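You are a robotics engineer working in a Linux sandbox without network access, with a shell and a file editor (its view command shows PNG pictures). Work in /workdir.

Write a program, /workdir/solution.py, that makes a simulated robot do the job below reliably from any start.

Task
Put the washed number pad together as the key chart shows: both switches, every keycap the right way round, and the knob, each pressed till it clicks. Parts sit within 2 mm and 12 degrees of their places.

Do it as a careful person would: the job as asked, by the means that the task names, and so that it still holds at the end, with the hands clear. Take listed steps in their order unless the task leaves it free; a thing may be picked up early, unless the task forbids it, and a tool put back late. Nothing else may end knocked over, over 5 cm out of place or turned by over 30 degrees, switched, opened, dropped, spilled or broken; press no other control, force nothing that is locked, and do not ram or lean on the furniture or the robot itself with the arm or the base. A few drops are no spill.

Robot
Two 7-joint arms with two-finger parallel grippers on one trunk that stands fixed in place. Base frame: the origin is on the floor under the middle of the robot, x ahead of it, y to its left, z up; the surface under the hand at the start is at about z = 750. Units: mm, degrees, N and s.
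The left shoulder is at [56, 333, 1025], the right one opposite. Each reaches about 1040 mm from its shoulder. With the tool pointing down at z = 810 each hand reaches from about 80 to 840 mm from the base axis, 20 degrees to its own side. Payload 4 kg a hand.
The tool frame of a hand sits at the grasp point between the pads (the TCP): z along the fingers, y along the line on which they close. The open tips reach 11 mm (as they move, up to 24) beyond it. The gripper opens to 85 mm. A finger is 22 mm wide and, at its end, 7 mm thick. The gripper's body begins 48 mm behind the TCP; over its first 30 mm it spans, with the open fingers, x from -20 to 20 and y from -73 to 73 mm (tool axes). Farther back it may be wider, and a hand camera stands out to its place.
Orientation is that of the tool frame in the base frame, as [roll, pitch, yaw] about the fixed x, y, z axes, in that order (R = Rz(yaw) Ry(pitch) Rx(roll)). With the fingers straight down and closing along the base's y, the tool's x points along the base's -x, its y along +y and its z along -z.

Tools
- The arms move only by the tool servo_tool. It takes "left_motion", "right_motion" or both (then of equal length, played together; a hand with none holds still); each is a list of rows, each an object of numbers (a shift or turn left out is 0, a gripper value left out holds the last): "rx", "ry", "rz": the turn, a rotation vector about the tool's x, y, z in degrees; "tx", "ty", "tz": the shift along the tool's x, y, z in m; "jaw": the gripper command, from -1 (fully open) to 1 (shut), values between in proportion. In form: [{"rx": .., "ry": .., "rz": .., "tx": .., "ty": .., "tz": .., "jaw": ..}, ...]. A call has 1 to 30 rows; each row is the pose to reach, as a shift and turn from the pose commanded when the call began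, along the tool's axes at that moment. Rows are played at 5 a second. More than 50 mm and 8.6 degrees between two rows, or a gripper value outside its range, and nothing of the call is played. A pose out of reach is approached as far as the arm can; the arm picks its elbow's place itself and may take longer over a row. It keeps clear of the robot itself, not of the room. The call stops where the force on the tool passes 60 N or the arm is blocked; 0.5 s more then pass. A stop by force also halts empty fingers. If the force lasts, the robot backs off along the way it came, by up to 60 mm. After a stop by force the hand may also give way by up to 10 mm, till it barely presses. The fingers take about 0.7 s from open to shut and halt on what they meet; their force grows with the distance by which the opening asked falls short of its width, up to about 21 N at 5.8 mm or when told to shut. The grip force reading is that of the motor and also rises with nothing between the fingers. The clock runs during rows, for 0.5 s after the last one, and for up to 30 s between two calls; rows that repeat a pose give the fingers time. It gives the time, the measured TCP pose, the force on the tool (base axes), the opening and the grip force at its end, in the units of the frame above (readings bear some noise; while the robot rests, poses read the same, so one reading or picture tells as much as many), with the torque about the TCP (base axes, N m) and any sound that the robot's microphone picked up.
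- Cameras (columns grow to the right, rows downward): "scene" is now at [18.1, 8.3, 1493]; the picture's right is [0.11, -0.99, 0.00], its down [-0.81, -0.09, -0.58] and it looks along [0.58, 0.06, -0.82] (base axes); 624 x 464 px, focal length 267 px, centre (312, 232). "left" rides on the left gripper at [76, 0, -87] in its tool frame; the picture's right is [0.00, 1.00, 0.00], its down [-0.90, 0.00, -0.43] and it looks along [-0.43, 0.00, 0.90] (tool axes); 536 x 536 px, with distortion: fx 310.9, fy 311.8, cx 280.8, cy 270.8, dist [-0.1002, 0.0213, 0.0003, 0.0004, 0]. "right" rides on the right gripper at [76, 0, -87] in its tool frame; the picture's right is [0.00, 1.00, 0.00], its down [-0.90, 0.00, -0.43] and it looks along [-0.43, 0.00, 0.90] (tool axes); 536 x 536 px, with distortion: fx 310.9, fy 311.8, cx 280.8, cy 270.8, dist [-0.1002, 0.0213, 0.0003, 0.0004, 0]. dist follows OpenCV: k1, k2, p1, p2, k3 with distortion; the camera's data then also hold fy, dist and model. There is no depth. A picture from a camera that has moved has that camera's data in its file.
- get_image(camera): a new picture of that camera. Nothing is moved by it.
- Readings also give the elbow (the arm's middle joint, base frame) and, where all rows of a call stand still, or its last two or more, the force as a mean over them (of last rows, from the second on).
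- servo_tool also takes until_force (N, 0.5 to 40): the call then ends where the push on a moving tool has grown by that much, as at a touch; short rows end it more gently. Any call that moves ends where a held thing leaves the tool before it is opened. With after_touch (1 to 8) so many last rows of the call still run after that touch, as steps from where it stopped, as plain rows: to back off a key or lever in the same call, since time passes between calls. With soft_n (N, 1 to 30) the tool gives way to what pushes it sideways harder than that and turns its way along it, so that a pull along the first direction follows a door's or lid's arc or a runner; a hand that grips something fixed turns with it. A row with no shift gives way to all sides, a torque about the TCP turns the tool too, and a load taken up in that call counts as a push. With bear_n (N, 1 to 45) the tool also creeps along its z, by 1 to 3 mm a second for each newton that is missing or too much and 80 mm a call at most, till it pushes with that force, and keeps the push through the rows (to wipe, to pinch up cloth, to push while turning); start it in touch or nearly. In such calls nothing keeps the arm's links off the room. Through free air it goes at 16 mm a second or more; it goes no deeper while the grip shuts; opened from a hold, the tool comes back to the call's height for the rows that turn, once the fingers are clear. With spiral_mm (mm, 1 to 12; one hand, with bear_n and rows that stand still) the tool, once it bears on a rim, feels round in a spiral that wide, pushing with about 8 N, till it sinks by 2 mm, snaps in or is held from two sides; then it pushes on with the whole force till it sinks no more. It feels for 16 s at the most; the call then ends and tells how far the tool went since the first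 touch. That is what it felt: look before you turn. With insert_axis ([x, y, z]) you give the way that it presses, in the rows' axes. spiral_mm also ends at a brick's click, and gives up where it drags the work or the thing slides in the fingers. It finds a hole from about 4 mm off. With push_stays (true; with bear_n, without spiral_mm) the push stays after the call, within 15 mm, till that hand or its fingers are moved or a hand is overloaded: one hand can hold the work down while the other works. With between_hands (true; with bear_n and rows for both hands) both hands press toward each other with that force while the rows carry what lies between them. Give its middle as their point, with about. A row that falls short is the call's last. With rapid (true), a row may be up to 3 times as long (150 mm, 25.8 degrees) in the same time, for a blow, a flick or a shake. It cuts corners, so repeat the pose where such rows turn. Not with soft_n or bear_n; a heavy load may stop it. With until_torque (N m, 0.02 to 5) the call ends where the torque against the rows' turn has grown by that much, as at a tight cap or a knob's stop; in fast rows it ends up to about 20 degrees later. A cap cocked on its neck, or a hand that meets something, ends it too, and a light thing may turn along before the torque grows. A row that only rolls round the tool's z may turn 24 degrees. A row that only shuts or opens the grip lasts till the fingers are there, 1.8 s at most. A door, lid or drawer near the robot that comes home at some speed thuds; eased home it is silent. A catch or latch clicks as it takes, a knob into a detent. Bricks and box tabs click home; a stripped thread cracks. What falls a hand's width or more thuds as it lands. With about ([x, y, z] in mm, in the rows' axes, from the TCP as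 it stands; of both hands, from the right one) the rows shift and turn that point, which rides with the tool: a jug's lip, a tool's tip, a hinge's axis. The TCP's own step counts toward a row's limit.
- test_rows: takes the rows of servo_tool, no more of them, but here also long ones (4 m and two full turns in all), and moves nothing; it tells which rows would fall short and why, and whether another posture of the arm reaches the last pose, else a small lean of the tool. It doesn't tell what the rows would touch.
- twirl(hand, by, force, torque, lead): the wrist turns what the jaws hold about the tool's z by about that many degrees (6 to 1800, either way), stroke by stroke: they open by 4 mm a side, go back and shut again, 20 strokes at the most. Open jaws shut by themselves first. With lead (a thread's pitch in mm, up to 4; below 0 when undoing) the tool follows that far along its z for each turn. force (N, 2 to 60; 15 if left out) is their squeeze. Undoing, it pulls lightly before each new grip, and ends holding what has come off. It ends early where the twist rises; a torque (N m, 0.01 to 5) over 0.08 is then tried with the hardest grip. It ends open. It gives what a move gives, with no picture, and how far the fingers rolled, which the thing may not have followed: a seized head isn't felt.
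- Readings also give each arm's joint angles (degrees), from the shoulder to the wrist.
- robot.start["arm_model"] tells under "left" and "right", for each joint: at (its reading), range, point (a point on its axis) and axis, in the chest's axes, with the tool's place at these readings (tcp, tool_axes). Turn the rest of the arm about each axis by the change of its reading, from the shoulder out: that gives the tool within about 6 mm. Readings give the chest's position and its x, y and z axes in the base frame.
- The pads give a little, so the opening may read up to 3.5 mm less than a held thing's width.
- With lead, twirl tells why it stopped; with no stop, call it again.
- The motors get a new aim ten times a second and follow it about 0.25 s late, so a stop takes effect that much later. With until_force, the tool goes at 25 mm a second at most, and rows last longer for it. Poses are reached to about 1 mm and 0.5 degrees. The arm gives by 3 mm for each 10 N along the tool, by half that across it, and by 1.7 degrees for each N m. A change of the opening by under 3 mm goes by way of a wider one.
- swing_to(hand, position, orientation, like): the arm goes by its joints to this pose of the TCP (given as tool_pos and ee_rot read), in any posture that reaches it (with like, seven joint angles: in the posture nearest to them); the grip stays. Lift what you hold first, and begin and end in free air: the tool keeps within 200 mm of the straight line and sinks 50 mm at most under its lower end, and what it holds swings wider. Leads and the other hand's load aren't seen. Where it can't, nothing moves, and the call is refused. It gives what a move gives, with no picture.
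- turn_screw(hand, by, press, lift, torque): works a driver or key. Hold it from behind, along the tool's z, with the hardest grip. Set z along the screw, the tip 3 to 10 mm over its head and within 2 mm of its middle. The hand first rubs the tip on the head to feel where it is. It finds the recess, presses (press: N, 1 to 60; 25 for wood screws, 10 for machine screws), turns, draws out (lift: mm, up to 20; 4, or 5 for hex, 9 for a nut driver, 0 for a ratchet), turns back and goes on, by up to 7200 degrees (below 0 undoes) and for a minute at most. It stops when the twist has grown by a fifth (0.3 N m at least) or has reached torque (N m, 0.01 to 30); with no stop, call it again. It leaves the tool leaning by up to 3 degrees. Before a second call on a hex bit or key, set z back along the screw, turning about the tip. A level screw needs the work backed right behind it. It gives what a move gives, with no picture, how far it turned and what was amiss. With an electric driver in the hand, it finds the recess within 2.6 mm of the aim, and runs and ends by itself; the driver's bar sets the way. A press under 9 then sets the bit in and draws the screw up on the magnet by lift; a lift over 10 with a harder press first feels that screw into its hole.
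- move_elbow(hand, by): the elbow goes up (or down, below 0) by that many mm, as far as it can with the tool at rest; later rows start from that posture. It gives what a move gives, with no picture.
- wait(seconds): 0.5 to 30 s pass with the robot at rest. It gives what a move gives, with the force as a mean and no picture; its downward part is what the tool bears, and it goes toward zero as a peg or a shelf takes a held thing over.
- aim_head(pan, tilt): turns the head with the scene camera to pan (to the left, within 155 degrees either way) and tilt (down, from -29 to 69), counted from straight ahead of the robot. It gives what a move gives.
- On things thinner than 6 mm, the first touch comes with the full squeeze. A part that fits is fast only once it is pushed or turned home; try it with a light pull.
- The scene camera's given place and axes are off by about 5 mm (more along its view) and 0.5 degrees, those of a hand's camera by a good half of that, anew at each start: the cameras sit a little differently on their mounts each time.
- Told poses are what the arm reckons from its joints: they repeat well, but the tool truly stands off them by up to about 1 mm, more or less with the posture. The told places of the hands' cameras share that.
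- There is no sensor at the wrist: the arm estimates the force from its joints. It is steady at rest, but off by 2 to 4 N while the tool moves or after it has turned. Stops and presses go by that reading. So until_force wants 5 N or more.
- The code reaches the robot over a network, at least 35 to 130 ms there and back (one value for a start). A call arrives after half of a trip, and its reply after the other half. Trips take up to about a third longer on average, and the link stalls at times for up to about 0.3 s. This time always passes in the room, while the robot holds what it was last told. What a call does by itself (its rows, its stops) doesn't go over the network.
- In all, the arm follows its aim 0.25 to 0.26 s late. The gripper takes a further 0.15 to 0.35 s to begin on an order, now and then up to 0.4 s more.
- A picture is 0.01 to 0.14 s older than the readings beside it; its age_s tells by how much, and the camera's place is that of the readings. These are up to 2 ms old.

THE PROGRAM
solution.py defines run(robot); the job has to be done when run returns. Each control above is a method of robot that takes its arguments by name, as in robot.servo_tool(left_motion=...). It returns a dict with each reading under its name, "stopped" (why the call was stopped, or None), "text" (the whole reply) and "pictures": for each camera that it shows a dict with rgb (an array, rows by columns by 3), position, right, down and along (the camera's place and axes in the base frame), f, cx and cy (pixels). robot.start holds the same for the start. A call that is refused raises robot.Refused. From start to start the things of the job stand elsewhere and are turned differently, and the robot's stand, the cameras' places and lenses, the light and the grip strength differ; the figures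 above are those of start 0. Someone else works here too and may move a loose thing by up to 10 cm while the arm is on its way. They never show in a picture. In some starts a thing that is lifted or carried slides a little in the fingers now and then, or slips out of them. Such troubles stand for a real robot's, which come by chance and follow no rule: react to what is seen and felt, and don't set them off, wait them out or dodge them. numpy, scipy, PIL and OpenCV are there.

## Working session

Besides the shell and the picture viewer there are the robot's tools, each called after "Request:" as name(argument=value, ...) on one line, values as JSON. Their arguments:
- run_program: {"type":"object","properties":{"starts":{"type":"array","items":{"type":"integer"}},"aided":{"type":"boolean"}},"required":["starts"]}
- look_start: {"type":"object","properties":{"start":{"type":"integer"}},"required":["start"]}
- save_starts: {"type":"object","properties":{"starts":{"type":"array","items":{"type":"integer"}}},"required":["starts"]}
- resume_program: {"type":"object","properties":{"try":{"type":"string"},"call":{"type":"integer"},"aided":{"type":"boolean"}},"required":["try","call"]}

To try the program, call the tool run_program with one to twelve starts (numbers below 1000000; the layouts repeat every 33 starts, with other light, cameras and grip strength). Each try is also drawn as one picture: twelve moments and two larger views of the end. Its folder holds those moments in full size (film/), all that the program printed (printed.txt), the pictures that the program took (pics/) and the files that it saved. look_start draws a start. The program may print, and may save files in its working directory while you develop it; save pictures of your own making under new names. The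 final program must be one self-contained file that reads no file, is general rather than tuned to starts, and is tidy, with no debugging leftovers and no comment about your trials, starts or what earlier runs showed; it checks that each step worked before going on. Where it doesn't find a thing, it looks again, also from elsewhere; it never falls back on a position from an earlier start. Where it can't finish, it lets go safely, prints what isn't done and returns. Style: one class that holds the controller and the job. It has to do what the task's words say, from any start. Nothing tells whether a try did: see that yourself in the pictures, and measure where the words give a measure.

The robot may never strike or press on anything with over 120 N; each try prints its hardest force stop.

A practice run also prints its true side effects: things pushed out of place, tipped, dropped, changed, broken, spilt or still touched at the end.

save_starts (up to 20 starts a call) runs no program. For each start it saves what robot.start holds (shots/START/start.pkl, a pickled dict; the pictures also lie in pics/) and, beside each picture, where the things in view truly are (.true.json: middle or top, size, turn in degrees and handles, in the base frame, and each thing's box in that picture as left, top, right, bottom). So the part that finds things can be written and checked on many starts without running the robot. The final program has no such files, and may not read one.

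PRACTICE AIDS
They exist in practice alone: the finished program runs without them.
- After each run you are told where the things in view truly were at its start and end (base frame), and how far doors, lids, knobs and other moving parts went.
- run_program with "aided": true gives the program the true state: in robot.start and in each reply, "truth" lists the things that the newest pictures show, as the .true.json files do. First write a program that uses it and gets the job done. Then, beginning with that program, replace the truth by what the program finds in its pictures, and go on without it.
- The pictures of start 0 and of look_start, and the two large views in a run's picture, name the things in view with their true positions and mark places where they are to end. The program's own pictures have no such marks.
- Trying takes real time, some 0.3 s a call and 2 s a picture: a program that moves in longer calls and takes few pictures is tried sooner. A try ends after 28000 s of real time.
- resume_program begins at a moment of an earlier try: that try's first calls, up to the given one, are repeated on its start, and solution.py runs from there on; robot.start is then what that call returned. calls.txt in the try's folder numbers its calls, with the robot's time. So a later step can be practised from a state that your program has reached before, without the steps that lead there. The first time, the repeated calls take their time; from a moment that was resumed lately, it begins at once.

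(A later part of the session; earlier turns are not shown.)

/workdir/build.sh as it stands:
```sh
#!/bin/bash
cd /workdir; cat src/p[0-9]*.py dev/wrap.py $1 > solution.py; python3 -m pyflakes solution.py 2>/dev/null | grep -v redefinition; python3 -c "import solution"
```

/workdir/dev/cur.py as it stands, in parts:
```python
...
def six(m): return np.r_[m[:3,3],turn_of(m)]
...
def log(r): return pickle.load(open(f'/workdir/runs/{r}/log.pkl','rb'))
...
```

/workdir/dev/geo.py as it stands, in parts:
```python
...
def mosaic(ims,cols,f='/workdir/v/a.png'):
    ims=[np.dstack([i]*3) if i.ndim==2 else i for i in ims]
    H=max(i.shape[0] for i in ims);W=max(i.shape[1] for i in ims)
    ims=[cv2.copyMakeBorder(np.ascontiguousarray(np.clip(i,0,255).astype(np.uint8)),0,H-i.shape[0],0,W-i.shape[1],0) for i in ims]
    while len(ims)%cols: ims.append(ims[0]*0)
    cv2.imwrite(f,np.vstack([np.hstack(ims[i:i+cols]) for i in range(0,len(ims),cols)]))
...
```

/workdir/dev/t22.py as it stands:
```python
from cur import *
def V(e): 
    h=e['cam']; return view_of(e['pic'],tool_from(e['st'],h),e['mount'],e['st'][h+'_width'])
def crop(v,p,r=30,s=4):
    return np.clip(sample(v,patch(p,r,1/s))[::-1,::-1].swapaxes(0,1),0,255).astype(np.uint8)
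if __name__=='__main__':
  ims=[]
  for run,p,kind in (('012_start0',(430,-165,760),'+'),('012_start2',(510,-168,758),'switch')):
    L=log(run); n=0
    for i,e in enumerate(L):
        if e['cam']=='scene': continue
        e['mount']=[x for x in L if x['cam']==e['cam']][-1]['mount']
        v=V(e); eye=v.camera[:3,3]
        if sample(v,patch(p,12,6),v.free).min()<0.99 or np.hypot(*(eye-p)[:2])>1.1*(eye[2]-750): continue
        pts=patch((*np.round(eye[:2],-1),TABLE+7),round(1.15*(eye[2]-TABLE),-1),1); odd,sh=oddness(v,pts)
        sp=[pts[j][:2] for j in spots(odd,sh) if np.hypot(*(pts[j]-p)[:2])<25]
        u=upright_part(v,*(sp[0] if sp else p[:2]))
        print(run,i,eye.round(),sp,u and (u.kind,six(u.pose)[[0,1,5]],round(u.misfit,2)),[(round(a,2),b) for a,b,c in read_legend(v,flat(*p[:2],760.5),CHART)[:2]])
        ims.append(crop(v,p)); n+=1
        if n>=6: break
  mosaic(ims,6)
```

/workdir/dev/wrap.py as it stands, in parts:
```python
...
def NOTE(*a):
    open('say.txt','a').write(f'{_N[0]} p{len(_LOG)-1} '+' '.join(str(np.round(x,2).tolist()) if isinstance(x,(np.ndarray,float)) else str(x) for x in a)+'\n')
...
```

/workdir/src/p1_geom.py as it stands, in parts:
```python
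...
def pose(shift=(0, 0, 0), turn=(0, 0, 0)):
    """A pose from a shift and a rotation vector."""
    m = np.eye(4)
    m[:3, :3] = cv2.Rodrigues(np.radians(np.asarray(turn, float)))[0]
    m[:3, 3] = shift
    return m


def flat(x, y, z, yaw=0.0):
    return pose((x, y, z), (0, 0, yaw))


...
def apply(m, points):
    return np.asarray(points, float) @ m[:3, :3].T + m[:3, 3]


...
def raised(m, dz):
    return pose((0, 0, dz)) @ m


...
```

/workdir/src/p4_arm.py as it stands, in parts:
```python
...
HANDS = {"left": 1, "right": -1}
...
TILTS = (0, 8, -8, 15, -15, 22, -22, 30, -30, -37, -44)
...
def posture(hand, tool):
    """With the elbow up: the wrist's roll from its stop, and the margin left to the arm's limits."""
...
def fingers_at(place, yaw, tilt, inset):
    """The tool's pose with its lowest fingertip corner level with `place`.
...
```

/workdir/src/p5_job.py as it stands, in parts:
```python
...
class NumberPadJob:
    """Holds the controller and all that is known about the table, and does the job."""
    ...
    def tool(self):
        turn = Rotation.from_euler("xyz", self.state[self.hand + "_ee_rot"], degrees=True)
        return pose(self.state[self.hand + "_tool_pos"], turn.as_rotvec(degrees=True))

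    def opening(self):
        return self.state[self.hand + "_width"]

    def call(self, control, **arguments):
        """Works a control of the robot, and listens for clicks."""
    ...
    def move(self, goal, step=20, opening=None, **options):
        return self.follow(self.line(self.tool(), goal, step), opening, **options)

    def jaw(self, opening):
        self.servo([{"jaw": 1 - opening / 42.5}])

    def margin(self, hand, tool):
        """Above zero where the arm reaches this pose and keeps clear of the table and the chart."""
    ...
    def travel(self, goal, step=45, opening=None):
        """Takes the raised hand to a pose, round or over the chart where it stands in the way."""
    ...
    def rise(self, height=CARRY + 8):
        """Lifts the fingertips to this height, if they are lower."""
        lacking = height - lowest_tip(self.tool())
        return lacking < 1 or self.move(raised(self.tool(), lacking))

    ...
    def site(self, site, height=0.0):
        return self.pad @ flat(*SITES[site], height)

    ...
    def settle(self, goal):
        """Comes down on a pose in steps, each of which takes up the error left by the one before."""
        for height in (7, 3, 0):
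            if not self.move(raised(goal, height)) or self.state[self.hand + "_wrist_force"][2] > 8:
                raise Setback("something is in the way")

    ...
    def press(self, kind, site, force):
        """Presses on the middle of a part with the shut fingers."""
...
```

```bash
cd /workdir; grep -l "407 p68    > heard: pop" runs/019_*/say.txt; grep -E "^(39[0-9]|4[0-4][0-9]) " runs/019_start9/say.txt | grep -v "  > \[" | cut -c1-160; for s in 10 12; do grep -E "pressed (Num|switch)|pop|in \[" runs/019_start$s/say.txt | cut -c1-140; grep -E "^53[4-9] " runs/019_start$s/say.txt; done; echo; grep -hE "pressed (Num|Enter)" runs/01[2-9]_*/say.txt | cut -c1-140 | head -40
```

```text
runs/019_start9/say.txt
394 p65 shut [0.26, -0.22, 0.33, 0.3, -0.1, -0.03] 16.7
397 p66 held 2 [0.15, -0.09] 0.36 0.63 2 [0.0, 0.0, 0.0] 16.7
397 p66 pad [724.87, -47.06, 766.92, -0.0, 0.0, -82.9] 0.26 0.76
401 p67 held 2 [0.11, 0.01] 0.67 0.63 2 [0.0, 0.0, 0.0] 16.7
401 p67 release [0.45, -0.85, 14.58, 0.0, 0.2, -0.0] 16.7
403 p68 sits 2 0.71 2 [-0.5, 0.0, 0.0]
407 p68    > heard: pop, snap [-2.9, 1.9, 15.3]
407 p68 pressed 2 15 [0.59, 0.54, -0.78] [-2.9, 1.9, 15.3] 16 4
412 p68 pressed 2 15 [0.29, 0.14, -0.58] [-0.7, 1.9, 15.0] 16 4
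417 p68 pressed 5 15 [-0.37, -0.31, -1.03] [-2.1, 1.6, 15.9] 16 4
422 p68 pressed 0 15 [-1.02, 0.14, -0.88] [-1.3, 1.9, 15.9] 16 4
427 p68    > heard: snap [-2.2, 1.0, 15.0]
427 p68 pressed . 15 [-0.06, -0.1, -0.98] [-2.2, 1.0, 15.0] 17 4
431 p69 grip 8 left [642.24, 197.0, 779.12, -9.26, 13.04, 70.34] True 23.15 0.28
436 p69 shut [-0.09, 0.35, 0.41, 0.26, 0.2, -0.23] 17.3
439 p70 held 8 [0.15, -0.44] 0.31 0.88 8 [0.0, -0.5, 0.0] 17.3
439 p70 pad [724.93, -47.2, 767.21, -0.0, 0.0, -82.7] 0.21 0.58
443 p71 held 8 [-0.0, -0.04] 0.31 0.88 8 [0.0, 0.0, 0.0] 17.3
443 p71 release [0.17, -0.06, 13.79, 0.1, -0.19, 0.35] 17.3
445 p72 sits 8 0.88 8 [0.0, 0.0, 10.0]
449 p72    > heard: snap [-2.0, 4.1, 15.8]
449 p72 pressed 8 15 [0.07, -0.05, -1.12] [-2.0, 4.1, 15.8] 18 4
44 p11 in [0.2, 0.19, -1.84, -0.2, 0.0, -0.16]
49 p11 pressed switch 22 [-0.27, -0.94, -1.23] [-6.8, -10.6, 24.0] 1 0
67 p14 in [0.04, 0.18, -2.5, -0.3, 0.1, 0.04]
72 p14 pressed switch 22 [0.32, 0.33, -1.31] [-6.9, -7.6, 24.0] 2 0
412 p76    > heard: pop, snap [1.5, 3.3, 14.8]
412 p76 pressed Num 15 [-0.61, -0.02, -1.25] [1.5, 3.3, 14.8] 17 1
432 p76 pressed Num 15 [-0.11, -0.22, -1.05] [3.8, 3.3, 14.9] 17 1
497 p76 pressed Num 22 [-0.51, -0.52, -0.95] [2.0, 4.8, 23.3] 17 1
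537 p76    > heard: pop [-0.3, 6.1, 23.4]
592 p76 pressed Num 15 [-0.01, -0.12, -0.95] [3.3, 3.8, 15.3] 18 2
537 p76    > heard: pop [-0.3, 6.1, 23.4]
537 p76 pressed 1 22 [-0.44, -0.16, -1.45] [-0.3, 6.1, 23.4] 17 2
539 p76    > [4.0, 3.7, -7.3]
37 p10 in [-0.88, -0.21, -1.47, 0.3, 0.1, 0.16]
42 p10 pressed switch 22 [-0.79, 0.02, -1.87] [0.6, 4.9, 22.3] 1 0
63 p14 in [-0.5, 0.8, -1.68, 0.0, 0.4, -0.29]
68 p14 pressed switch 22 [-0.21, -0.1, -1.58] [0.5, 4.4, 22.2] 2 0
419 p78    > heard: snap, pop [1.2, 2.8, 15.2]
419 p78 pressed Num 15 [-0.08, 0.29, -1.3] [1.2, 2.8, 15.2] 17 1
431 p78 pressed Num 15 [-0.48, 0.09, -1.4] [1.2, 3.7, 15.4] 17 1
483 p78 pressed Num 22 [-0.08, 0.49, -1.5] [1.6, 3.8, 22.7] 17 1
536 p78    > heard: pop [3.7, 3.5, 0.4]
590 p78 pressed Num 15 [-0.18, -0.01, -1.3] [2.9, 4.2, 13.5] 18 2
535 p78    > [1.6, 2.2, 21.7]
535 p78 pressed 2 22 [-0.13, 0.27, -1.61] [1.6, 2.2, 21.7] 17 1
536 p78    > heard: pop [3.7, 3.5, 0.4]
539 p78    > [1.5, 2.7, 15.4]
539 p78 pressed 5 15 [0.13, 0.6, -1.41] [1.5, 2.7, 15.4] 17 2

252 p45 pressed Enter 15 [0.0, 0.31, -0.24] [0.1, 0.2, 15.2] 9 0
256 p45 pressed Enter 21 [-0.3, 0.11, -0.94] [-1.2, -0.4, 21.1] 10 0
260 p45 pressed Enter 15 [0.3, 0.31, -1.24] [1.2, -0.1, 15.7] 11 1
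405 p66 pressed Num 15 [0.47, 0.62, -1.09] [-1.3, -0.6, 15.4] 18 3
139 p26 pressed Enter 15 [-0.01, -0.16, -0.84] [-4.7, -8.9, 18.0] 5 0
412 p76 pressed Num 15 [-0.61, -0.02, -1.25] [1.5, 3.3, 14.8] 17 1
432 p76 pressed Num 15 [-0.11, -0.22, -1.05] [3.8, 3.3, 14.9] 17 1
497 p76 pressed Num 22 [-0.51, -0.52, -0.95] [2.0, 4.8, 23.3] 17 1
507 p76 pressed Enter 15 [0.21, 0.3, -0.95] [1.7, 4.7, 16.1] 17 1
587 p76 pressed Enter 15 [0.11, 0.4, -0.95] [1.3, 5.4, 16.4] 18 2
592 p76 pressed Num 15 [-0.01, -0.12, -0.95] [3.3, 3.8, 15.3] 18 2
374 p70 pressed Enter 15 [0.3, -0.91, -0.5] [-0.9, -1.3, 15.1] 15 0
419 p78 pressed Num 15 [-0.08, 0.29, -1.3] [1.2, 2.8, 15.2] 17 1
431 p78 pressed Num 15 [-0.48, 0.09, -1.4] [1.2, 3.7, 15.4] 17 1
483 p78 pressed Num 22 [-0.08, 0.49, -1.5] [1.6, 3.8, 22.7] 17 1
497 p78 pressed Enter 15 [0.03, -0.6, -1.51] [0.4, 4.6, 15.3] 17 1
581 p78 pressed Enter 15 [0.03, -0.1, -1.21] [1.8, 4.1, 15.0] 18 2
590 p78 pressed Num 15 [-0.18, -0.01, -1.3] [2.9, 4.2, 13.5] 18 2
358 p65 pressed Enter 15 [1.38, -0.46, -0.87] [-1.6, -2.2, 15.4] 15 0
435 p79 pressed Num 15 [0.35, 0.55, -1.09] [-0.4, 0.0, 14.7] 18 0
137 p25 pressed Enter 15 [0.1, 0.1, -0.43] [1.2, -1.1, 15.6] 5 0
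394 p68 pressed Num 15 [-0.45, 0.03, -1.51] [-0.3, -0.8, 15.7] 15 0
217 p40 pressed Enter 15 [-0.05, 0.15, -1.57] [2.8, 3.7, 15.2] 9 0
400 p73 pressed Num 15 [0.24, 0.06, -0.07] [-1.9, 3.0, 16.3] 17 0
339 p60 pressed Enter 15 [0.11, -0.03, -1.42] [-0.9, -0.9, 15.5] 13 0
453 p82 pressed Num 15 [0.47, -1.16, -1.05] [-1.3, -1.7, 16.2] 18 0
265 p50 pressed Num 15 [-0.01, 0.22, -0.7] [1.2, 0.4, 15.7] 11 0
377 p70 pressed Enter 15 [0.91, 0.57, -0.63] [0.1, -5.6, 16.3] 16 0
402 p70 pressed Enter 15 [0.41, -0.23, -0.73] [1.7, -5.9, 16.1] 18 2
236 p44 pressed Num 15 [-0.44, -0.18, -0.87] [0.9, -2.0, 15.8] 9 0
376 p70 pressed Enter 15 [0.17, 0.54, -0.84] [3.6, -1.5, 14.1] 15 0
132 p25 pressed Enter 15 [-0.01, -0.94, -1.07] [-1.2, -0.7, 14.9] 4 0
373 p64 pressed Num 15 [-0.3, -0.71, -1.34] [-1.1, -1.7, 14.6] 13 1
378 p64 pressed Num 15 [-0.7, -0.81, -1.44] [-3.7, -1.9, 16.5] 14 3
```

```bash
cd /workdir; cat > dev/x3.py <<'E'
def zs(job):
    o=job.robot.get_image(camera=job.hand)
    NOTE('truth',*[f"{t['name'][:5]}:{t['centre'][2]:.0f}/{t['yaw']:.0f}" for t in o['truth']])
def EXPERIMENT(job):
    job.hand='right'; job.pad=flat(623.0,-161.0,767.2,-88.56)
    job.rise(); job.jaw(60); zs(job); job.jaw(0)
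    for f in (22,30,40): job.press('Num','Num',f)
    job.rise(); job.jaw(60); zs(job); job.jaw(0)
    if not job.snaps:
        for f in (22,30,40): job.press('Enter','Enter',f)
    job.rise(); job.jaw(60); zs(job)
E
./build.sh dev/x3.py
```

```text
(no output)
```

Request:
resume_program(try="019_start12", call=420, aided=true)

```text
start 12: the program ran to its end; ended at 519 s after 35 calls; force stops 0; side effects: none; picture: runs/020_start12/film.png
truly, at the start (base frame, mm): number pad middle [623.0, -161.0, 763.0], turned -89.0 degrees; loose key switch middle [633.0, -283.0, 758.0], turned -109.0 degrees; loose key switch middle [473.0, -217.0, 758.0], turned -103.0 degrees; lock keycap middle [710.0, -19.0, 755.0], turned -111.0 degrees; divide keycap middle [643.0, 106.0, 755.0], turned -117.0 degrees; times keycap middle [473.0, -272.0, 755.0], turned -14.0 degrees; minus keycap middle [591.0, -57.0, 755.0], turned 11.0 degrees; seven keycap middle [480.0, -102.0, 755.0], turned 2.0 degrees; eight keycap middle [557.0, 62.0, 755.0], turned 33.0 degrees; nine keycap middle [586.0, -248.0, 755.0], turned -168.0 degrees; plus keycap middle [530.0, -355.0, 755.0], turned 167.0 degrees; four keycap middle [553.0, -8.0, 755.0], turned -121.0 degrees; five keycap middle [757.0, -161.0, 755.0], turned -88.0 degrees; six keycap middle [658.0, -74.0, 755.0], turned -3.0 degrees; one keycap middle [681.0, -243.0, 755.0], turned -163.0 degrees; two keycap middle [652.0, -30.0, 755.0], turned -149.0 degrees
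truly, at the end (base frame, mm): number pad middle [623.0, -161.0, 763.0], turned -89.0 degrees; loose key switch middle [583.0, -191.0, 769.0], turned -90.0 degrees; loose key switch middle [648.0, -132.0, 769.0], turned -89.0 degrees; lock keycap middle [648.0, -132.0, 778.0], turned -95.0 degrees; divide keycap middle [643.0, 106.0, 755.0], turned -117.0 degrees; times keycap middle [649.0, -170.0, 778.0], turned -88.0 degrees; minus keycap middle [649.0, -189.0, 778.0], turned -89.0 degrees; seven keycap middle [629.0, -133.0, 778.0], turned -89.0 degrees; eight keycap middle [630.0, -152.0, 778.0], turned -88.0 degrees; nine keycap middle [630.0, -171.0, 778.0], turned -89.0 degrees; plus keycap middle [621.0, -190.0, 778.0], turned -89.0 degrees; four keycap middle [610.0, -133.0, 778.0], turned -89.0 degrees; five keycap middle [610.0, -152.0, 778.0], turned -88.0 degrees; six keycap middle [611.0, -171.0, 779.0], turned -89.0 degrees; one keycap middle [591.0, -133.0, 778.0], turned -88.0 degrees; two keycap middle [591.0, -153.0, 778.0], turned -89.0 degrees
```

```bash
cd /workdir; cut -c1-330 runs/020_start12/say.txt; cd dev; python3 - <<'E'
from cur import *
for s in (10,12):
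    L=log(f'019_start{s}')
    for e in L[-3:]:
        print(s,e['tag'],*[f"{t['name'][:5]}:{t['centre'][2]:.0f}/{t['yaw']:.0f}" for t in e['truth']])
    print([t for t in L[-1]['truth'] if t['name'][:4] in ('lock','loos')])
E
```

```text
3 p0 truth numbe:763/-89 loose:769/-90 loose:769/-89 lock :778/-95 divid:755/-117 times:778/-88 minus:778/-89 seven:778/-89 eight:778/-88 nine :778/-89 plus :778/-89 four :778/-89 five :778/-88 six k:779/-89 one k:778/-88 two k:778/-89
7 p0    > [0.1, 4.0, 22.1]
7 p0 pressed Num 22 [-0.27, -0.3, -1.3] [0.1, 4.0, 22.1] 0 0
12 p0    > [-2.8, 2.2, 31.5]
12 p0 pressed Num 30 [-1.17, -0.8, -1.6] [-2.8, 2.2, 31.5] 0 0
16 p0    > [-3.5, 2.7, 41.6]
16 p0 pressed Num 40 [-0.77, -0.0, -1.5] [-3.5, 2.7, 41.6] 0 0
20 p1 truth numbe:763/-89 loose:769/-90 loose:769/-89 lock :778/-95 divid:755/-117 times:778/-88 minus:778/-89 seven:778/-89 eight:778/-88 nine :778/-89 plus :778/-89 four :778/-89 five :778/-88 six k:779/-89 one k:778/-88 two k:778/-89
24 p1    > [-0.1, 2.1, 22.5]
24 p1 pressed Enter 22 [0.24, 0.7, -1.3] [-0.1, 2.1, 22.5] 0 0
28 p1    > [-1.2, 3.2, 31.1]
28 p1 pressed Enter 30 [-0.06, 0.4, -1.2] [-1.2, 3.2, 31.1] 0 0
32 p1    > [-2.9, 1.7, 41.9]
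32 p1 pressed Enter 40 [0.14, 0.3, -1.6] [-2.9, 1.7, 41.9] 0 0
35 p2 truth numbe:763/-89 loose:769/-90 loose:769/-89 lock :778/-95 divid:755/-117 times:778/-88 minus:778/-89 seven:778/-89 eight:778/-88 nine :778/-89 plus :778/-89 four :778/-89 five :778/-88 six k:779/-89 one k:778/-88 two k:778/-89
35 p2 wall 626.58
10 402 numbe:763/-93 loose:769/-92 loose:769/-93 lock :796/-93 divid:778/-93 times:778/-93 minus:778/-90 seven:778/-93 eight:778/-90 nine :778/-93 plus :778/-93 four :778/-94 five :778/-91 six k:778/-93 one k:778/-93 two k:778/-93
10 406 numbe:763/-93 loose:769/-92 loose:769/-93 lock :787/-93 divid:778/-93 times:778/-93 minus:778/-90 seven:778/-93 eight:778/-90 nine :778/-93 plus :778/-93 four :778/-94 five :778/-91 six k:778/-93 one k:778/-93 two k:778/-93
10 408 numbe:763/-93 loose:769/-92 loose:769/-93 lock :779/-93 divid:778/-93 times:778/-93 minus:778/-90 seven:778/-93 eight:778/-90 nine :778/-93 plus :778/-93 four :778/-94 five :778/-91 six k:778/-93 one k:778/-93 two k:778/-93
[{'name': 'loose key switch', 'centre': [650.0, 24.0, 769.0], 'size': [15.0, 15.0, 15.0], 'yaw': -92.0, 'tilt': 0, 'foot_top_z': [761.0, 776.0]}, {'name': 'loose key switch', 'centre': [580.0, -30.0, 769.0], 'size': [15.0, 15.0, 15.0], 'yaw': -93.0, 'tilt': 0, 'foot_top_z': [761.0, 776.0]}, {'name': 'lock keycap', 'centre': [650.0, 24.0, 779.0], 'size': [18.0, 18.0, 10.0], 'yaw': -93.0, 'tilt': 0, 'foot_top_z': [774.0, 784.0]}]
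12 409 numbe:763/-89 loose:769/-90 loose:769/-89 lock :794/-90 divid:755/-117 times:778/-88 minus:778/-89 seven:778/-89 eight:778/-88 nine :778/-89 plus :778/-89 four :778/-89 five :778/-88 six k:779/-89 one k:778/-88 two k:778/-89
12 413 numbe:763/-89 loose:769/-90 loose:769/-89 lock :787/-89 divid:755/-117 times:778/-88 minus:778/-89 seven:778/-89 eight:778/-88 nine :778/-89 plus :778/-89 four :778/-89 five :778/-88 six k:779/-89 one k:778/-88 two k:778/-89
12 415 numbe:763/-89 loose:769/-90 loose:769/-89 lock :779/-95 divid:755/-117 times:778/-88 minus:778/-89 seven:778/-89 eight:778/-88 nine :778/-89 plus :778/-89 four :778/-89 five :778/-88 six k:779/-89 one k:778/-88 two k:778/-89
[{'name': 'loose key switch', 'centre': [583.0, -191.0, 769.0], 'size': [15.0, 15.0, 15.0], 'yaw': -90.0, 'tilt': 0, 'foot_top_z': [761.0, 776.0]}, {'name': 'loose key switch', 'centre': [648.0, -132.0, 769.0], 'size': [15.0, 15.0, 15.0], 'yaw': -89.0, 'tilt': 0, 'foot_top_z': [761.0, 776.0]}, {'name': 'lock keycap', 'centre': [648.0, -132.0, 779.0], 'size': [18.0, 18.0, 10.0], 'yaw': -95.0, 'tilt': 0, 'foot_top_z': [774.0, 784.0]}]
```

```bash
cd /workdir; cat > dev/x3.py <<'E'
def zs(job):
    o=job.robot.get_image(camera=job.hand)
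    NOTE('truth',*[f"{t['name'][:5]}:{t['centre'][2]:.0f}/{t['yaw']:.0f}" for t in o['truth'][:4]])
def EXPERIMENT(job):
    job.hand='right'; job.pad=flat(623.0,-161.0,767.2,-88.56)
    g=fingers_at(job.site('Num',11.2)[:3,3],181,0,5)
    job.rise(); job.travel(raised(g,20),opening=22); job.jaw(22); job.settle(g); job.jaw(0)
    for dz in (1,2,3,4,5,7,9,12,16):
        job.move(raised(g,dz)); job.call('wait',seconds=0.5); NOTE(dz,job.tool()[2,3]-g[2,3],job.state['right_wrist_force'],job.opening())
    zs(job)
E
./build.sh dev/x3.py
```

```text
(no output)
```

Request:
resume_program(try="019_start12", call=420, aided=true)

```text
start 12: the program ran to its end; ended at 503 s after 26 calls; force stops 0; side effects: np lock is still touched; picture: runs/021_start12/film.png
truly, at the start (base frame, mm): number pad middle [623.0, -161.0, 763.0], turned -89.0 degrees; loose key switch middle [633.0, -283.0, 758.0], turned -109.0 degrees; loose key switch middle [473.0, -217.0, 758.0], turned -103.0 degrees; lock keycap middle [710.0, -19.0, 755.0], turned -111.0 degrees; divide keycap middle [643.0, 106.0, 755.0], turned -117.0 degrees; times keycap middle [473.0, -272.0, 755.0], turned -14.0 degrees; minus keycap middle [591.0, -57.0, 755.0], turned 11.0 degrees; seven keycap middle [480.0, -102.0, 755.0], turned 2.0 degrees; eight keycap middle [557.0, 62.0, 755.0], turned 33.0 degrees; nine keycap middle [586.0, -248.0, 755.0], turned -168.0 degrees; plus keycap middle [530.0, -355.0, 755.0], turned 167.0 degrees; four keycap middle [553.0, -8.0, 755.0], turned -121.0 degrees; five keycap middle [757.0, -161.0, 755.0], turned -88.0 degrees; six keycap middle [658.0, -74.0, 755.0], turned -3.0 degrees; one keycap middle [681.0, -243.0, 755.0], turned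 -163.0 degrees; two keycap middle [652.0, -30.0, 755.0], turned -149.0 degrees
truly, at the end (base frame, mm): number pad middle [623.0, -161.0, 763.0], turned -88.0 degrees; loose key switch middle [648.0, -132.0, 769.0], turned -88.0 degrees; lock keycap middle [648.0, -132.0, 793.0], turned -90.0 degrees; divide keycap middle [643.0, 106.0, 755.0], turned -117.0 degrees; times keycap middle [649.0, -170.0, 778.0], turned -88.0 degrees; minus keycap middle [650.0, -189.0, 778.0], turned -88.0 degrees; seven keycap middle [629.0, -133.0, 778.0], turned -88.0 degrees; eight keycap middle [629.0, -152.0, 778.0], turned -88.0 degrees; nine keycap middle [630.0, -171.0, 778.0], turned -88.0 degrees; plus keycap middle [621.0, -190.0, 778.0], turned -88.0 degrees; four keycap middle [610.0, -133.0, 778.0], turned -88.0 degrees; six keycap middle [611.0, -171.0, 779.0], turned -88.0 degrees; one keycap middle [591.0, -134.0, 778.0], turned -88.0 degrees; enter keycap middle [583.0, -191.0, 778.0], turned -89.0 degrees; zero keycap middle [572.0, -144.0, 778.0], turned -88.0 degrees; point keycap middle [573.0, -173.0, 778.0], turned -88.0 degrees
```

```bash
cd /workdir; cut -c1-200 runs/021_start12/say.txt
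```

```text
6 p-1    > [6.2, 7.9, 1.1]
7 p-1    > [5.1, 7.6, 0.5]
8 p-1    > heard: pop [5.2, 7.5, 0.2]
9 p-1    > [5.0, 7.6, 0.1]
9 p-1 1 0.7 [5.0, 7.6, 0.1] 15.7
11 p-1    > [5.1, 7.5, 0.8]
11 p-1 2 2.0 [5.1, 7.5, 0.8] 15.7
13 p-1 3 2.7 [4.8, 7.5, 0.2] 15.7
15 p-1 4 3.9 [4.7, 7.6, 0.5] 15.7
17 p-1    > [4.8, 7.6, 0.5]
17 p-1 5 4.7 [4.8, 7.6, 0.5] 15.7
18 p-1    > [4.9, 8.1, 0.8]
19 p-1    > [5.0, 8.0, 1.3]
19 p-1 7 7.8 [5.0, 8.0, 1.3] 15.7
20 p-1    > [5.1, 8.3, 1.4]
21 p-1    > [5.2, 8.5, 1.5]
21 p-1 9 8.5 [5.2, 8.5, 1.5] 15.7
22 p-1    > [4.8, 8.5, 1.0]
23 p-1    > [5.0, 8.5, 1.3]
23 p-1 12 12.5 [5.0, 8.5, 1.3] 15.7
24 p-1    > [4.5, 7.8, 1.7]
25 p-1    > [4.5, 8.1, 1.5]
25 p-1 16 15.5 [4.5, 8.1, 1.5] 15.7
26 p0 truth numbe:763/-88 loose:769/-88 lock :793/-90 divid:755/-117
26 p0 wall 31.95
```

```bash
cd /workdir; cat > dev/x3.py <<'E'
def zs(job):
    o=job.robot.get_image(camera=job.hand)
    NOTE('truth',*[f"{t['name'][:5]}:{t['centre'][2]:.0f}/{t['yaw']:.0f}" for t in o['truth'][:4]])
def EXPERIMENT(job):
    job.hand='right'; job.pad=flat(623.0,-161.0,767.2,-88.56)
    g=fingers_at(job.site('Num',11.2)[:3,3],181,0,5)
    job.rise(); job.travel(raised(g,20),opening=22); job.jaw(22); job.settle(g); job.jaw(0)
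    job.move(raised(g,3)); job.move(raised(g,20)); job.move(pose((0,60,20))@g); job.move(pose((0,60,-21))@g); job.jaw(30); job.rise()
    job.press('switch','Num',22); job.rise()
    g=fingers_at(job.site('Num',2)[:3,3],181,0,5)
    g=fingers_at(job.site('Num',7)[:3,3],181,0,5)
    job.travel(raised(g,20),opening=10); job.jaw(10); job.settle(g); job.jaw(0)
    for dz in (1,2,3,4,5,7,9,12,16):
        job.move(raised(g,dz)); NOTE(dz,job.tool()[2,3]-g[2,3],job.state['right_wrist_force'],job.opening())
    zs(job)
E
./build.sh dev/x3.py
```

```text
(no output)
```

Request:
resume_program(try="019_start12", call=420, aided=true)

```text
start 12: the program ran to its end; ended at 513 s after 34 calls; force stops 0; side effects: none; picture: runs/022_start12/film.png
truly, at the start (base frame, mm): number pad middle [623.0, -161.0, 763.0], turned -89.0 degrees; loose key switch middle [633.0, -283.0, 758.0], turned -109.0 degrees; loose key switch middle [473.0, -217.0, 758.0], turned -103.0 degrees; lock keycap middle [710.0, -19.0, 755.0], turned -111.0 degrees; divide keycap middle [643.0, 106.0, 755.0], turned -117.0 degrees; times keycap middle [473.0, -272.0, 755.0], turned -14.0 degrees; minus keycap middle [591.0, -57.0, 755.0], turned 11.0 degrees; seven keycap middle [480.0, -102.0, 755.0], turned 2.0 degrees; eight keycap middle [557.0, 62.0, 755.0], turned 33.0 degrees; nine keycap middle [586.0, -248.0, 755.0], turned -168.0 degrees; plus keycap middle [530.0, -355.0, 755.0], turned 167.0 degrees; four keycap middle [553.0, -8.0, 755.0], turned -121.0 degrees; five keycap middle [757.0, -161.0, 755.0], turned -88.0 degrees; six keycap middle [658.0, -74.0, 755.0], turned -3.0 degrees; one keycap middle [681.0, -243.0, 755.0], turned -163.0 degrees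; two keycap middle [652.0, -30.0, 755.0], turned -149.0 degrees
truly, at the end (base frame, mm): number pad middle [623.0, -161.0, 763.0], turned -88.0 degrees; loose key switch middle [647.0, -132.0, 769.0], turned -88.0 degrees; lock keycap middle [647.0, -72.0, 755.0], turned -89.0 degrees; divide keycap middle [643.0, 106.0, 755.0], turned -117.0 degrees; times keycap middle [649.0, -170.0, 778.0], turned -87.0 degrees; minus keycap middle [650.0, -189.0, 778.0], turned -88.0 degrees; eight keycap middle [629.0, -152.0, 778.0], turned -87.0 degrees; nine keycap middle [630.0, -171.0, 778.0], turned -88.0 degrees; plus keycap middle [621.0, -190.0, 778.0], turned -88.0 degrees; five keycap middle [610.0, -152.0, 778.0], turned -87.0 degrees; six keycap middle [611.0, -171.0, 779.0], turned -88.0 degrees; one keycap middle [590.0, -134.0, 778.0], turned -87.0 degrees; enter keycap middle [583.0, -192.0, 778.0], turned -89.0 degrees; zero keycap middle [572.0, -144.0, 778.0], turned -87.0 degrees; point keycap middle [573.0, -173.0, 778.0], turned -87.0 degrees; volume knob middle [515.0, 54.0, 758.0], turned -77.0 degrees
```

```bash
cd /workdir; grep -v "  > \[" runs/022_start12/say.txt | cut -c1-200
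```

```text
8 p-1    > heard: pop [4.8, 7.6, 0.0]
16 p-1    > heard: snap [0.5, 6.5, 21.6]
16 p-1 pressed switch 22 [0.13, -0.4, -2.2] [0.5, 6.5, 21.6] 1 1
25 p-1 1 1.5 [4.2, 9.2, 4.6] 0.0
26 p-1 2 1.5 [5.7, 9.3, 2.4] 0.0
27 p-1 3 1.5 [6.3, 9.2, 1.3] 0.0
28 p-1    > heard: pop stopped in row 1 (right hand): the held thing left the tool; the commanded pose is now the measured one [4.0, 8.1, 1.2]
28 p-1 4 3.8 [4.0, 8.1, 1.2] 0.0
29 p-1    > stopped in row 1 (right hand): the held thing left the tool; the commanded pose is now the measured one [3.5, 7.9, 1.0]
29 p-1 5 4.5 [3.5, 7.9, 1.0] 0.0
30 p-1 7 7.0 [3.3, 8.2, 0.7] 0.0
31 p-1 9 9.4 [3.3, 7.8, 0.4] 0.0
32 p-1 12 11.5 [3.5, 7.3, 0.3] 0.0
33 p-1 16 16.2 [3.8, 8.1, 0.9] 0.0
34 p0 truth numbe:763/-88 loose:769/-88 lock :755/-89 divid:755/-117
34 p0 wall 49.99
```

```bash
cd /workdir; cat dev/t29.py; cd dev; python3 t29.py | cut -c1-220 | head -60; grep -E "^1(2[6-9]|3[0-6]) " ../runs/019_start5/moves.txt | cut -c1-110;  grep -E "^1(2[0-9]|3[0-6]) " ../runs/019_start5/say.txt | cut -c1-170
```

```text
from t22 import *
import re
for s in (1,3,5,9,10):
    L=log(f'019_start{s}'); S=open(f'/workdir/runs/019_start{s}/say.txt').read().split('\n'); M={int(l.split()[0]):l for l in open(f'/workdir/runs/019_start{s}/moves.txt')}
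    for n,l in enumerate(S):
        if ' grip ' in l: g=l.split()
        if ' shut ' in l: c0=int(l.split()[0])
        if ' held ' in l and ' grip ' in S[n+1]: print(s,'  slid',l[:70])
        if 'lost on' in l:
            c=int(l.split()[0]); p=int(l.split()[1][1:]); k=g[3]
            t=[t for e in L[p+1:] for t in e['truth'] or [] if kind_of(t)==k][:1]
            print(s,c,k,'dt',round(float(M[c].split()[1])-float(M[c0].split()[1]),1),c-c0,'from',*g[5:7],'at',*M[c].split()[3:6],[(x['centre'],x['tilt']) for x in t],S[n-1].split('>')[-1][:90] if s==1 else '')
    print(s,'pad',[ (i,t['centre'],t['yaw']) for i,e in enumerate(L) for t in e['truth'] or [] if t['name']=='number pad'][-1])
1 208 1 dt 4.0 2 from [590.0, -130.32, at [613.9, -75.3, 817.1] [([572.0, 130.0, 755.0], 180)]  stopped in row 11 (right hand): the held thing left the tool; the commanded pose is now t
1 296 . dt 4.0 2 from [570.69, 240.9, at [613.4, -28.8, 816.6] []  stopped in row 12 (left hand): the held thing left the tool; the commanded pose is now th
1 pad (127, [670.0, -50.0, 763.0], -90.0)
3 94 9 dt 2.7 2 from [585.15, -136.38, at [608.5, -120.4, 817.8] [([605.0, -126.0, 755.0], 0)] 
3 327 8 dt 3.1 2 from [605.23, 153.33, at [653.6, 37.5, 817.3] [([644.0, 79.0, 758.0], 98)] 
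3 361 Num dt 4.4 2 from [756.75, 116.25, at [716.8, -31.5, 819.1] [([777.0, 18.0, 755.0], 0)] 
3 371 / dt 3.0 2 from [673.51, 125.19, at [682.9, 79.3, 817.3] [([673.0, 124.0, 755.0], 0)] 
3 pad (115, [801.0, 193.0, 763.0], -123.0)
5 135 1 dt 2.7 2 from [475.19, -305.93, at [514.8, -250.9, 815.7] [([505.0, -271.0, 758.0], 98)] 
5   slid 147 p27 held 7 [0.66, -0.35] 0.29 0.53 Enter [-2.5, 2.0, -90.0] 16.3
5 295 Num dt 3.5 2 from [640.3, 22.45, at [670.7, -107.6, 819.4] [([651.0, -22.0, 755.0], 0)] 
5 pad (133, [647.0, -142.0, 763.0], -85.0)
9   slid 62 p15 held switch [2.16, -0.43] 0.32 0.6 * [1.0, 2.0, -170.0] 13.5
9 187 9 dt 4.0 2 from [650.82, -151.21, at [720.0, -71.1, 818.6] [([713.0, -81.0, 788.0], 0)] 
9   slid 330 p56 held 3 [-1.74, -0.06] 0.28 0.92 3 [-1.5, 0.0, 0.0] 15.7
9 pad (135, [725.0, -47.0, 763.0], -83.0)
10 30 switch dt 3.2 2 from [521.04, -183.64, at [579.8, -28.9, 820.6] [([732.0, -40.0, 758.0], 0)] 
10 pad (76, [623.0, -4.0, 763.0], -93.0)
126 158.9 right [598.3, -125.0, 820.2] [180.0, 0.1, -85.3] F[-0.9, -2.3, 1.0] w0.0 [44.1, 55.0, 47.3, 76.7, -4
127 160.8 right [474.2, -306.4, 824.4] [-179.7, -0.1, -98.9] F[0.1, -1.8, 4.3] w31.9 [37.8, 40.3, 52.0, 111.8,
129 162.2 right [476.0, -305.8, 793.8] [179.6, 0.2, -98.8] F[-0.8, -2.6, 4.7] w26.8 [34.9, 43.6, 48.3, 112.2, 
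130 163.1 right [475.0, -305.8, 785.9] [-179.9, -0.3, -98.8] F[-0.4, -1.9, 4.3] w26.8 [34.9, 44.2, 47.5, 113.1
131 163.9 right [475.5, -306.0, 782.0] [-179.9, 0.1, -99.1] F[-1.0, -1.3, 4.0] w26.8 [34.2, 44.5, 46.8, 113.2,
132 164.7 right [475.5, -306.6, 778.2] [-179.9, 0.0, -99.1] F[-1.0, -1.0, 4.3] w26.8 [34.0, 45.0, 46.5, 113.2,
133 165.9 right [475.4, -305.7, 778.2] [-179.9, 0.0, -99.0] F[-1.0, -1.2, 4.0] w16.3 [34.1, 45.0, 46.5, 113.2,
134 167.2 right [475.5, -305.9, 816.8] [-179.9, 0.0, -99.0] F[-0.6, -1.5, 2.8] w16.3 [37.2, 41.3, 51.4, 111.9,
135 168.6 right [514.8, -250.9, 815.7] [179.9, -0.2, -94.8] F[0.1, -1.2, 3.1] w0.0 [40.8, 45.1, 49.6, 102.6, -
136 169.4 right [514.9, -251.9, 820.8] [-180.0, -0.2, -94.8] F[-0.4, -1.3, 1.8] w0.0 [41.0, 44.6, 49.9, 102.6,
120 p24 sits 0 0.68 0 [-0.5, -0.5, 0.0]
124 p24    > heard: snap [-0.5, -1.3, 15.8]
124 p24 pressed 0 15 [0.17, 0.47, -0.73] [-0.5, -1.3, 15.8] 5 0
128 p25 grip 1 right [475.19, -305.93, 778.6, 0.0, 0.0, 81.13] True 6.34 0.25
133 p25 shut [-0.26, -0.17, 0.4, 0.1, 0.0, 0.13] 16.3
135 p25    > stopped in row 4 (right hand): the held thing left the tool; the commanded pose is now the measured one [0.1, -1.2, 3.1]
135 p25 SETBACK lost on the way
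```

```bash
cd /workdir; grep -E "^(2[6-9]|3[0-1]) " runs/019_start10/moves.txt | cut -c1-110;  grep -E "^(2[0-9]|3[0-1]) " runs/019_start10/say.txt | cut -c1-170; cat > dev/x3.py <<'E'
def zs(job,n='loose'):
    o=job.robot.get_image(camera=job.hand)
    NOTE('truth',*[f"{t['name'][:5]}:{t['centre']}/{t['yaw']:.0f}/{t['tilt']}" for t in o['truth'] if t['name'].startswith(n)])
def EXPERIMENT(job):
    job.hand='right' if job.state['right_tool_pos'][2]<900 else 'left'
    job.jaw(12.5); NOTE(job.opening(),job.state[job.hand+'_finger_force'])
    job.move(raised(job.tool(),38),15)
    t=job.tool(); job.travel(pose((600-t[0,3],20-t[1,3],0))@t,30); NOTE(job.opening(),job.tool()[:3,3])
    job.move(raised(job.tool(),100)); zs(job)
E
./build.sh dev/x3.py
```

```text
26 48.8 right [520.9, -183.5, 785.1] [179.8, 0.2, -17.4] F[-6.4, -8.1, 5.1] w24.3 [32.0, 43.6, 22.7, 98.5, -23
27 49.6 right [521.3, -183.3, 781.2] [-180.0, -0.4, -17.4] F[-4.1, -7.8, 4.0] w24.3 [32.0, 43.8, 22.5, 99.1, -
28 50.8 right [521.1, -183.5, 781.1] [-180.0, -0.4, -17.4] F[-4.9, -8.1, 4.3] w12.5 [32.0, 43.8, 22.5, 99.2, -
29 52.0 right [521.1, -183.6, 819.2] [-180.0, -0.4, -17.4] F[-5.8, -8.6, 3.9] w12.5 [33.1, 40.0, 24.2, 97.8, -
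30 54.0 right [579.8, -28.9, 820.6] [-180.0, 0.2, -2.6] F[-5.3, -7.0, 4.4] w0.0 [40.2, 52.3, 21.2, 69.1, -19.0
31 56.0 right [730.8, -40.7, 826.5] [-179.8, -8.2, 28.5] F[-4.7, -9.7, 1.4] w28.8 [26.6, 64.7, 13.2, 38.9, -13
20 p7    > [-4.5, -9.0, 3.5]
21 p8 mount right [77.88, 1.43, -87.91] 0.19 4
21 p8 pad [622.89, -2.67, 767.67, 0.0, -0.0, -92.88] 0.08 1.0
21 p8 loose [('1', 612.0, -125.0, 147), ('5', 700.0, -84.0, -79), ('switch', 731.0, -40.0, 119), ('Num', 704.0, 145.0, 156), ('/', 655.0, 134.0, -117), ('-', 625.0, 77.0,
22 p8    > [-5.7, -6.7, 4.1]
23 p9 grip switch right [521.04, -183.64, 781.6, 0.0, 0.0, 162.53] True 5.01 0.04
24 p9    > [-5.7, -8.8, 3.3]
25 p9    > [-4.6, -8.1, 4.8]
26 p9    > [-6.4, -8.1, 5.1]
27 p9    > [-4.1, -7.8, 4.0]
28 p9    > [-4.9, -8.1, 4.3]
28 p9 shut [0.01, -0.15, 0.5, 0.0, 0.4, -0.07] 12.5
29 p9    > [-5.8, -8.6, 3.9]
30 p9    > [-5.3, -7.0, 4.4]
30 p9 SETBACK lost on the way
31 p9    > [-4.7, -9.7, 1.4]
```

Request:
resume_program(try="019_start10", call=27, aided=true)

```text
start 10: the program ran to its end; ended at 56 s after 5 calls; force stops 0; side effects: none; picture: runs/023_start10/film.png
truly, at the start (base frame, mm): number pad middle [623.0, -3.0, 763.0], turned -93.0 degrees; loose key switch middle [732.0, -40.0, 758.0], turned -61.0 degrees; loose key switch middle [522.0, -184.0, 758.0], turned -107.0 degrees; lock keycap middle [703.0, 144.0, 755.0], turned 157.0 degrees; divide keycap middle [654.0, 133.0, 755.0], turned -117.0 degrees; times keycap middle [483.0, -101.0, 755.0], turned 42.0 degrees; minus keycap middle [624.0, 75.0, 755.0], turned -179.0 degrees; seven keycap middle [499.0, 93.0, 755.0], turned -56.0 degrees; eight keycap middle [612.0, 196.0, 755.0], turned 11.0 degrees; nine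 keycap middle [499.0, -49.0, 755.0], turned -178.0 degrees; plus keycap middle [494.0, -250.0, 755.0], turned 51.0 degrees; four keycap middle [542.0, 208.0, 755.0], turned -160.0 degrees; five keycap middle [701.0, -84.0, 755.0], turned -78.0 degrees; six keycap middle [557.0, 139.0, 755.0], turned -112.0 degrees; one keycap middle [613.0, -126.0, 755.0], turned 148.0 degrees; two keycap middle [570.0, 84.0, 755.0], turned -107.0 degrees
truly, at the end (base frame, mm): number pad middle [623.0, -3.0, 763.0], turned -93.0 degrees; loose key switch middle [732.0, -40.0, 758.0], turned -61.0 degrees; loose key switch middle [522.0, -184.0, 758.0], turned -107.0 degrees; lock keycap middle [703.0, 144.0, 755.0], turned 157.0 degrees; divide keycap middle [654.0, 133.0, 755.0], turned -117.0 degrees; times keycap middle [483.0, -101.0, 755.0], turned 42.0 degrees; minus keycap middle [624.0, 75.0, 755.0], turned -179.0 degrees; seven keycap middle [499.0, 93.0, 755.0], turned -56.0 degrees; eight keycap middle [612.0, 196.0, 755.0], turned 11.0 degrees; nine keycap middle [499.0, -49.0, 755.0], turned -178.0 degrees; plus keycap middle [494.0, -250.0, 755.0], turned 51.0 degrees; four keycap middle [542.0, 208.0, 755.0], turned -160.0 degrees; five keycap middle [701.0, -84.0, 755.0], turned -78.0 degrees; six keycap middle [557.0, 139.0, 755.0], turned -112.0 degrees; one keycap middle [613.0, -126.0, 755.0], turned 148.0 degrees; two keycap middle [570.0, 84.0, 755.0], turned -107.0 degrees
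```

```bash
cd /workdir; grep -v "  > \[" runs/023_start10/say.txt | cut -c1-200
```

```text
1 p-1 12.5 0.1
3 p-1 12.5 [599.3, 20.5, 819.3]
5 p0 truth loose:[732.0, -40.0, 758.0]/-61/0 loose:[522.0, -184.0, 758.0]/-107/0
5 p0 wall 50.59
```

```bash
cd /workdir/dev; cat > t31.py <<'E'
from t22 import *
L=log('019_start6'); e=L[-1]; job=NumberPadJob(SimpleNamespace(start={})); job.pad=e['pad']; job.chart=e['chart']
print(six(job.chart),apply(job.chart,[(-120,0,0),(-120,130,225)]))
for hand in HANDS:
  for yaw in range(-14,346,30):
    o=[]
    for tilt in sorted(TILTS):
        t=fingers_at(np.array([725,-78,753.]),yaw,tilt,5); o.append(f"{min(job.margin(hand,raised(t,d)) for d in(0,45)):4.0f}/{posture(hand,t)[1]:<4.0f}")
    if max(float(x.split('/')[0]) for x in o)>-15: print(hand,yaw,*o)
mosaic([L[0]['pic']['rgb'][60:330,150:520,::-1]],1)
E
python3 t31.py
```

```text
[ 629.3  -237.39  750.3     0.     -0.    -86.47] [[ 621.92 -117.62  750.3 ]
 [ 751.67 -109.63  975.3 ]]
left 106   12/24     10/25     -8/31    -28/21    -30/-6    -38/-33   -69/-65  -101/-97  -130/-126 -159/-156 -191/-189
left 136   -6/-6     -3/-3     -5/8     -21/25    -21/15    -29/-23   -69/-65  -111/-107 -148/-144 -184/-181 -224/-222
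left 286 -243/-243 -218/-217 -191/-189 -159/-156 -130/-126 -101/-97   -69/-65   -38/-33   -11/-6     10/21     13/31  
left 316 -287/-287 -256/-255 -224/-222 -184/-181 -148/-144 -111/-107  -69/-65   -28/-23   -16/-9     -8/-5     -1/5   
right 136   12/43      6/41     -5/41    -21/43    -21/36    -29/22    -30/4     -41/-15   -48/-33   -57/-53   -79/-77 
right 286  -51/-11   -52/-4    -55/1     -54/5     -52/7     -39/7     -28/4     -23/-1    -11/-6    -18/-14   -28/-25 
right 316 -117/-117  -98/-97   -79/-77   -57/-53   -48/-33   -41/-15   -28/4     -22/22    -16/36     -8/43     -1/41  
```

View /workdir/v/a.png

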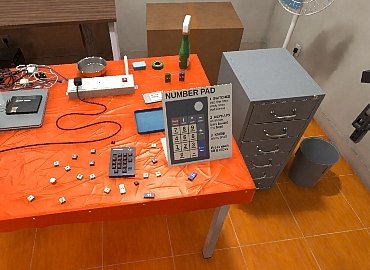

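```bash
cd /workdir; grep -h "no free" runs/01[5-9]*/say.txt | head; grep -l "no free" runs/01[5-9]*/say.txt; for s in 1 3 4 5 6 7 9 10 12 15; do grep " loose " runs/019_start$s/say.txt | python3 -c "
import sys
l=sys.stdin.read(); L=eval(l[l.index('['):]); print($s,len([x for x in L if x[0]]),[x[1:3] for x in L if not x[0]])"; done; c=$(grep -m1 "no free" runs/019_start7/say.txt | cut -d' ' -f1); grep -B3 -A2 -m1 "no free" runs/019_start7/say.txt | cut -c1-150; grep -E "^($((c-2))|$((c-1))|$c|$((c+1))|$((c+2))) " runs/019_start7/moves.txt
```

```text
515 p116 SETBACK no free way for the arm
runs/019_start7/say.txt
1 20 [(753.0, -179.0), (773.0, -103.0), (689.0, -176.0), (484.0, 170.0), (888.0, 8.0), (796.0, 43.0), (881.0, 112.0), (909.0, -507.0), (771.0, -38.0), (818.0, -504.0), (633.0, 184.0), (713.0, 245.0), (720.0, 108.0), (687.0, -509.0)]
3 20 [(752.0, -179.0), (651.0, -191.0), (688.0, -174.0), (485.0, 164.0), (900.0, 149.0)]
4 20 [(745.0, 186.0), (434.0, 125.0), (845.0, 105.0), (732.0, 54.0), (698.0, -139.0), (770.0, -553.0)]
5 20 [(839.0, -137.0), (845.0, 57.0), (785.0, -40.0), (826.0, -37.0), (795.0, 53.0), (833.0, 2.0), (630.0, 52.0), (429.0, -468.0)]
6 21 [(798.0, 324.0), (770.0, 546.0), (812.0, -406.0), (225.0, 194.0), (713.0, -100.0)]
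7 20 [(671.0, -549.0), (734.0, 9.0), (798.0, -7.0), (776.0, 116.0), (765.0, -16.0), (377.0, -412.0)]
9 20 [(846.0, 256.0), (802.0, -503.0), (947.0, 151.0), (832.0, 103.0), (819.0, 447.0), (687.0, 125.0)]
10 20 [(750.0, 289.0), (439.0, 186.0), (849.0, 201.0), (721.0, 497.0), (435.0, -186.0), (676.0, 240.0), (683.0, 79.0)]
12 20 [(882.0, -84.0), (835.0, -143.0), (844.0, 54.0), (732.0, 7.0), (437.0, 85.0), (719.0, 346.0), (433.0, -286.0), (778.0, -607.0), (588.0, 23.0), (675.0, 91.0)]
15 21 [(748.0, 312.0), (743.0, 263.0), (729.0, 202.0), (830.0, -413.0), (692.0, 30.0), (583.0, 231.0), (629.0, 246.0)]
444 p82    > heard: snap [-2.2, -1.8, 15.9]
444 p82 pressed 9 15 [0.0, 0.2, -1.25] [-2.2, -1.8, 15.9] 18 0
495 p106 SETBACK not found
515 p116 SETBACK no free way for the arm
516 p116 wall 1188.91
514 611.3 right [673.5, -256.5, 943.9] [-179.9, -10.0, 59.8] F[4.0, -0.5, 4.0] w85.2 [14.1, 43.6, 24.5, 63.9, -26.9, 72.4, 70.9]
516 614.5 right [400.7, -559.5, 1060.2] [179.9, 0.1, 10.1] F[4.1, 0.0, 2.5] w85.2 [-4.1, 15.8, 40.0, 88.5, -10.1, 79.4, 55.0]
```

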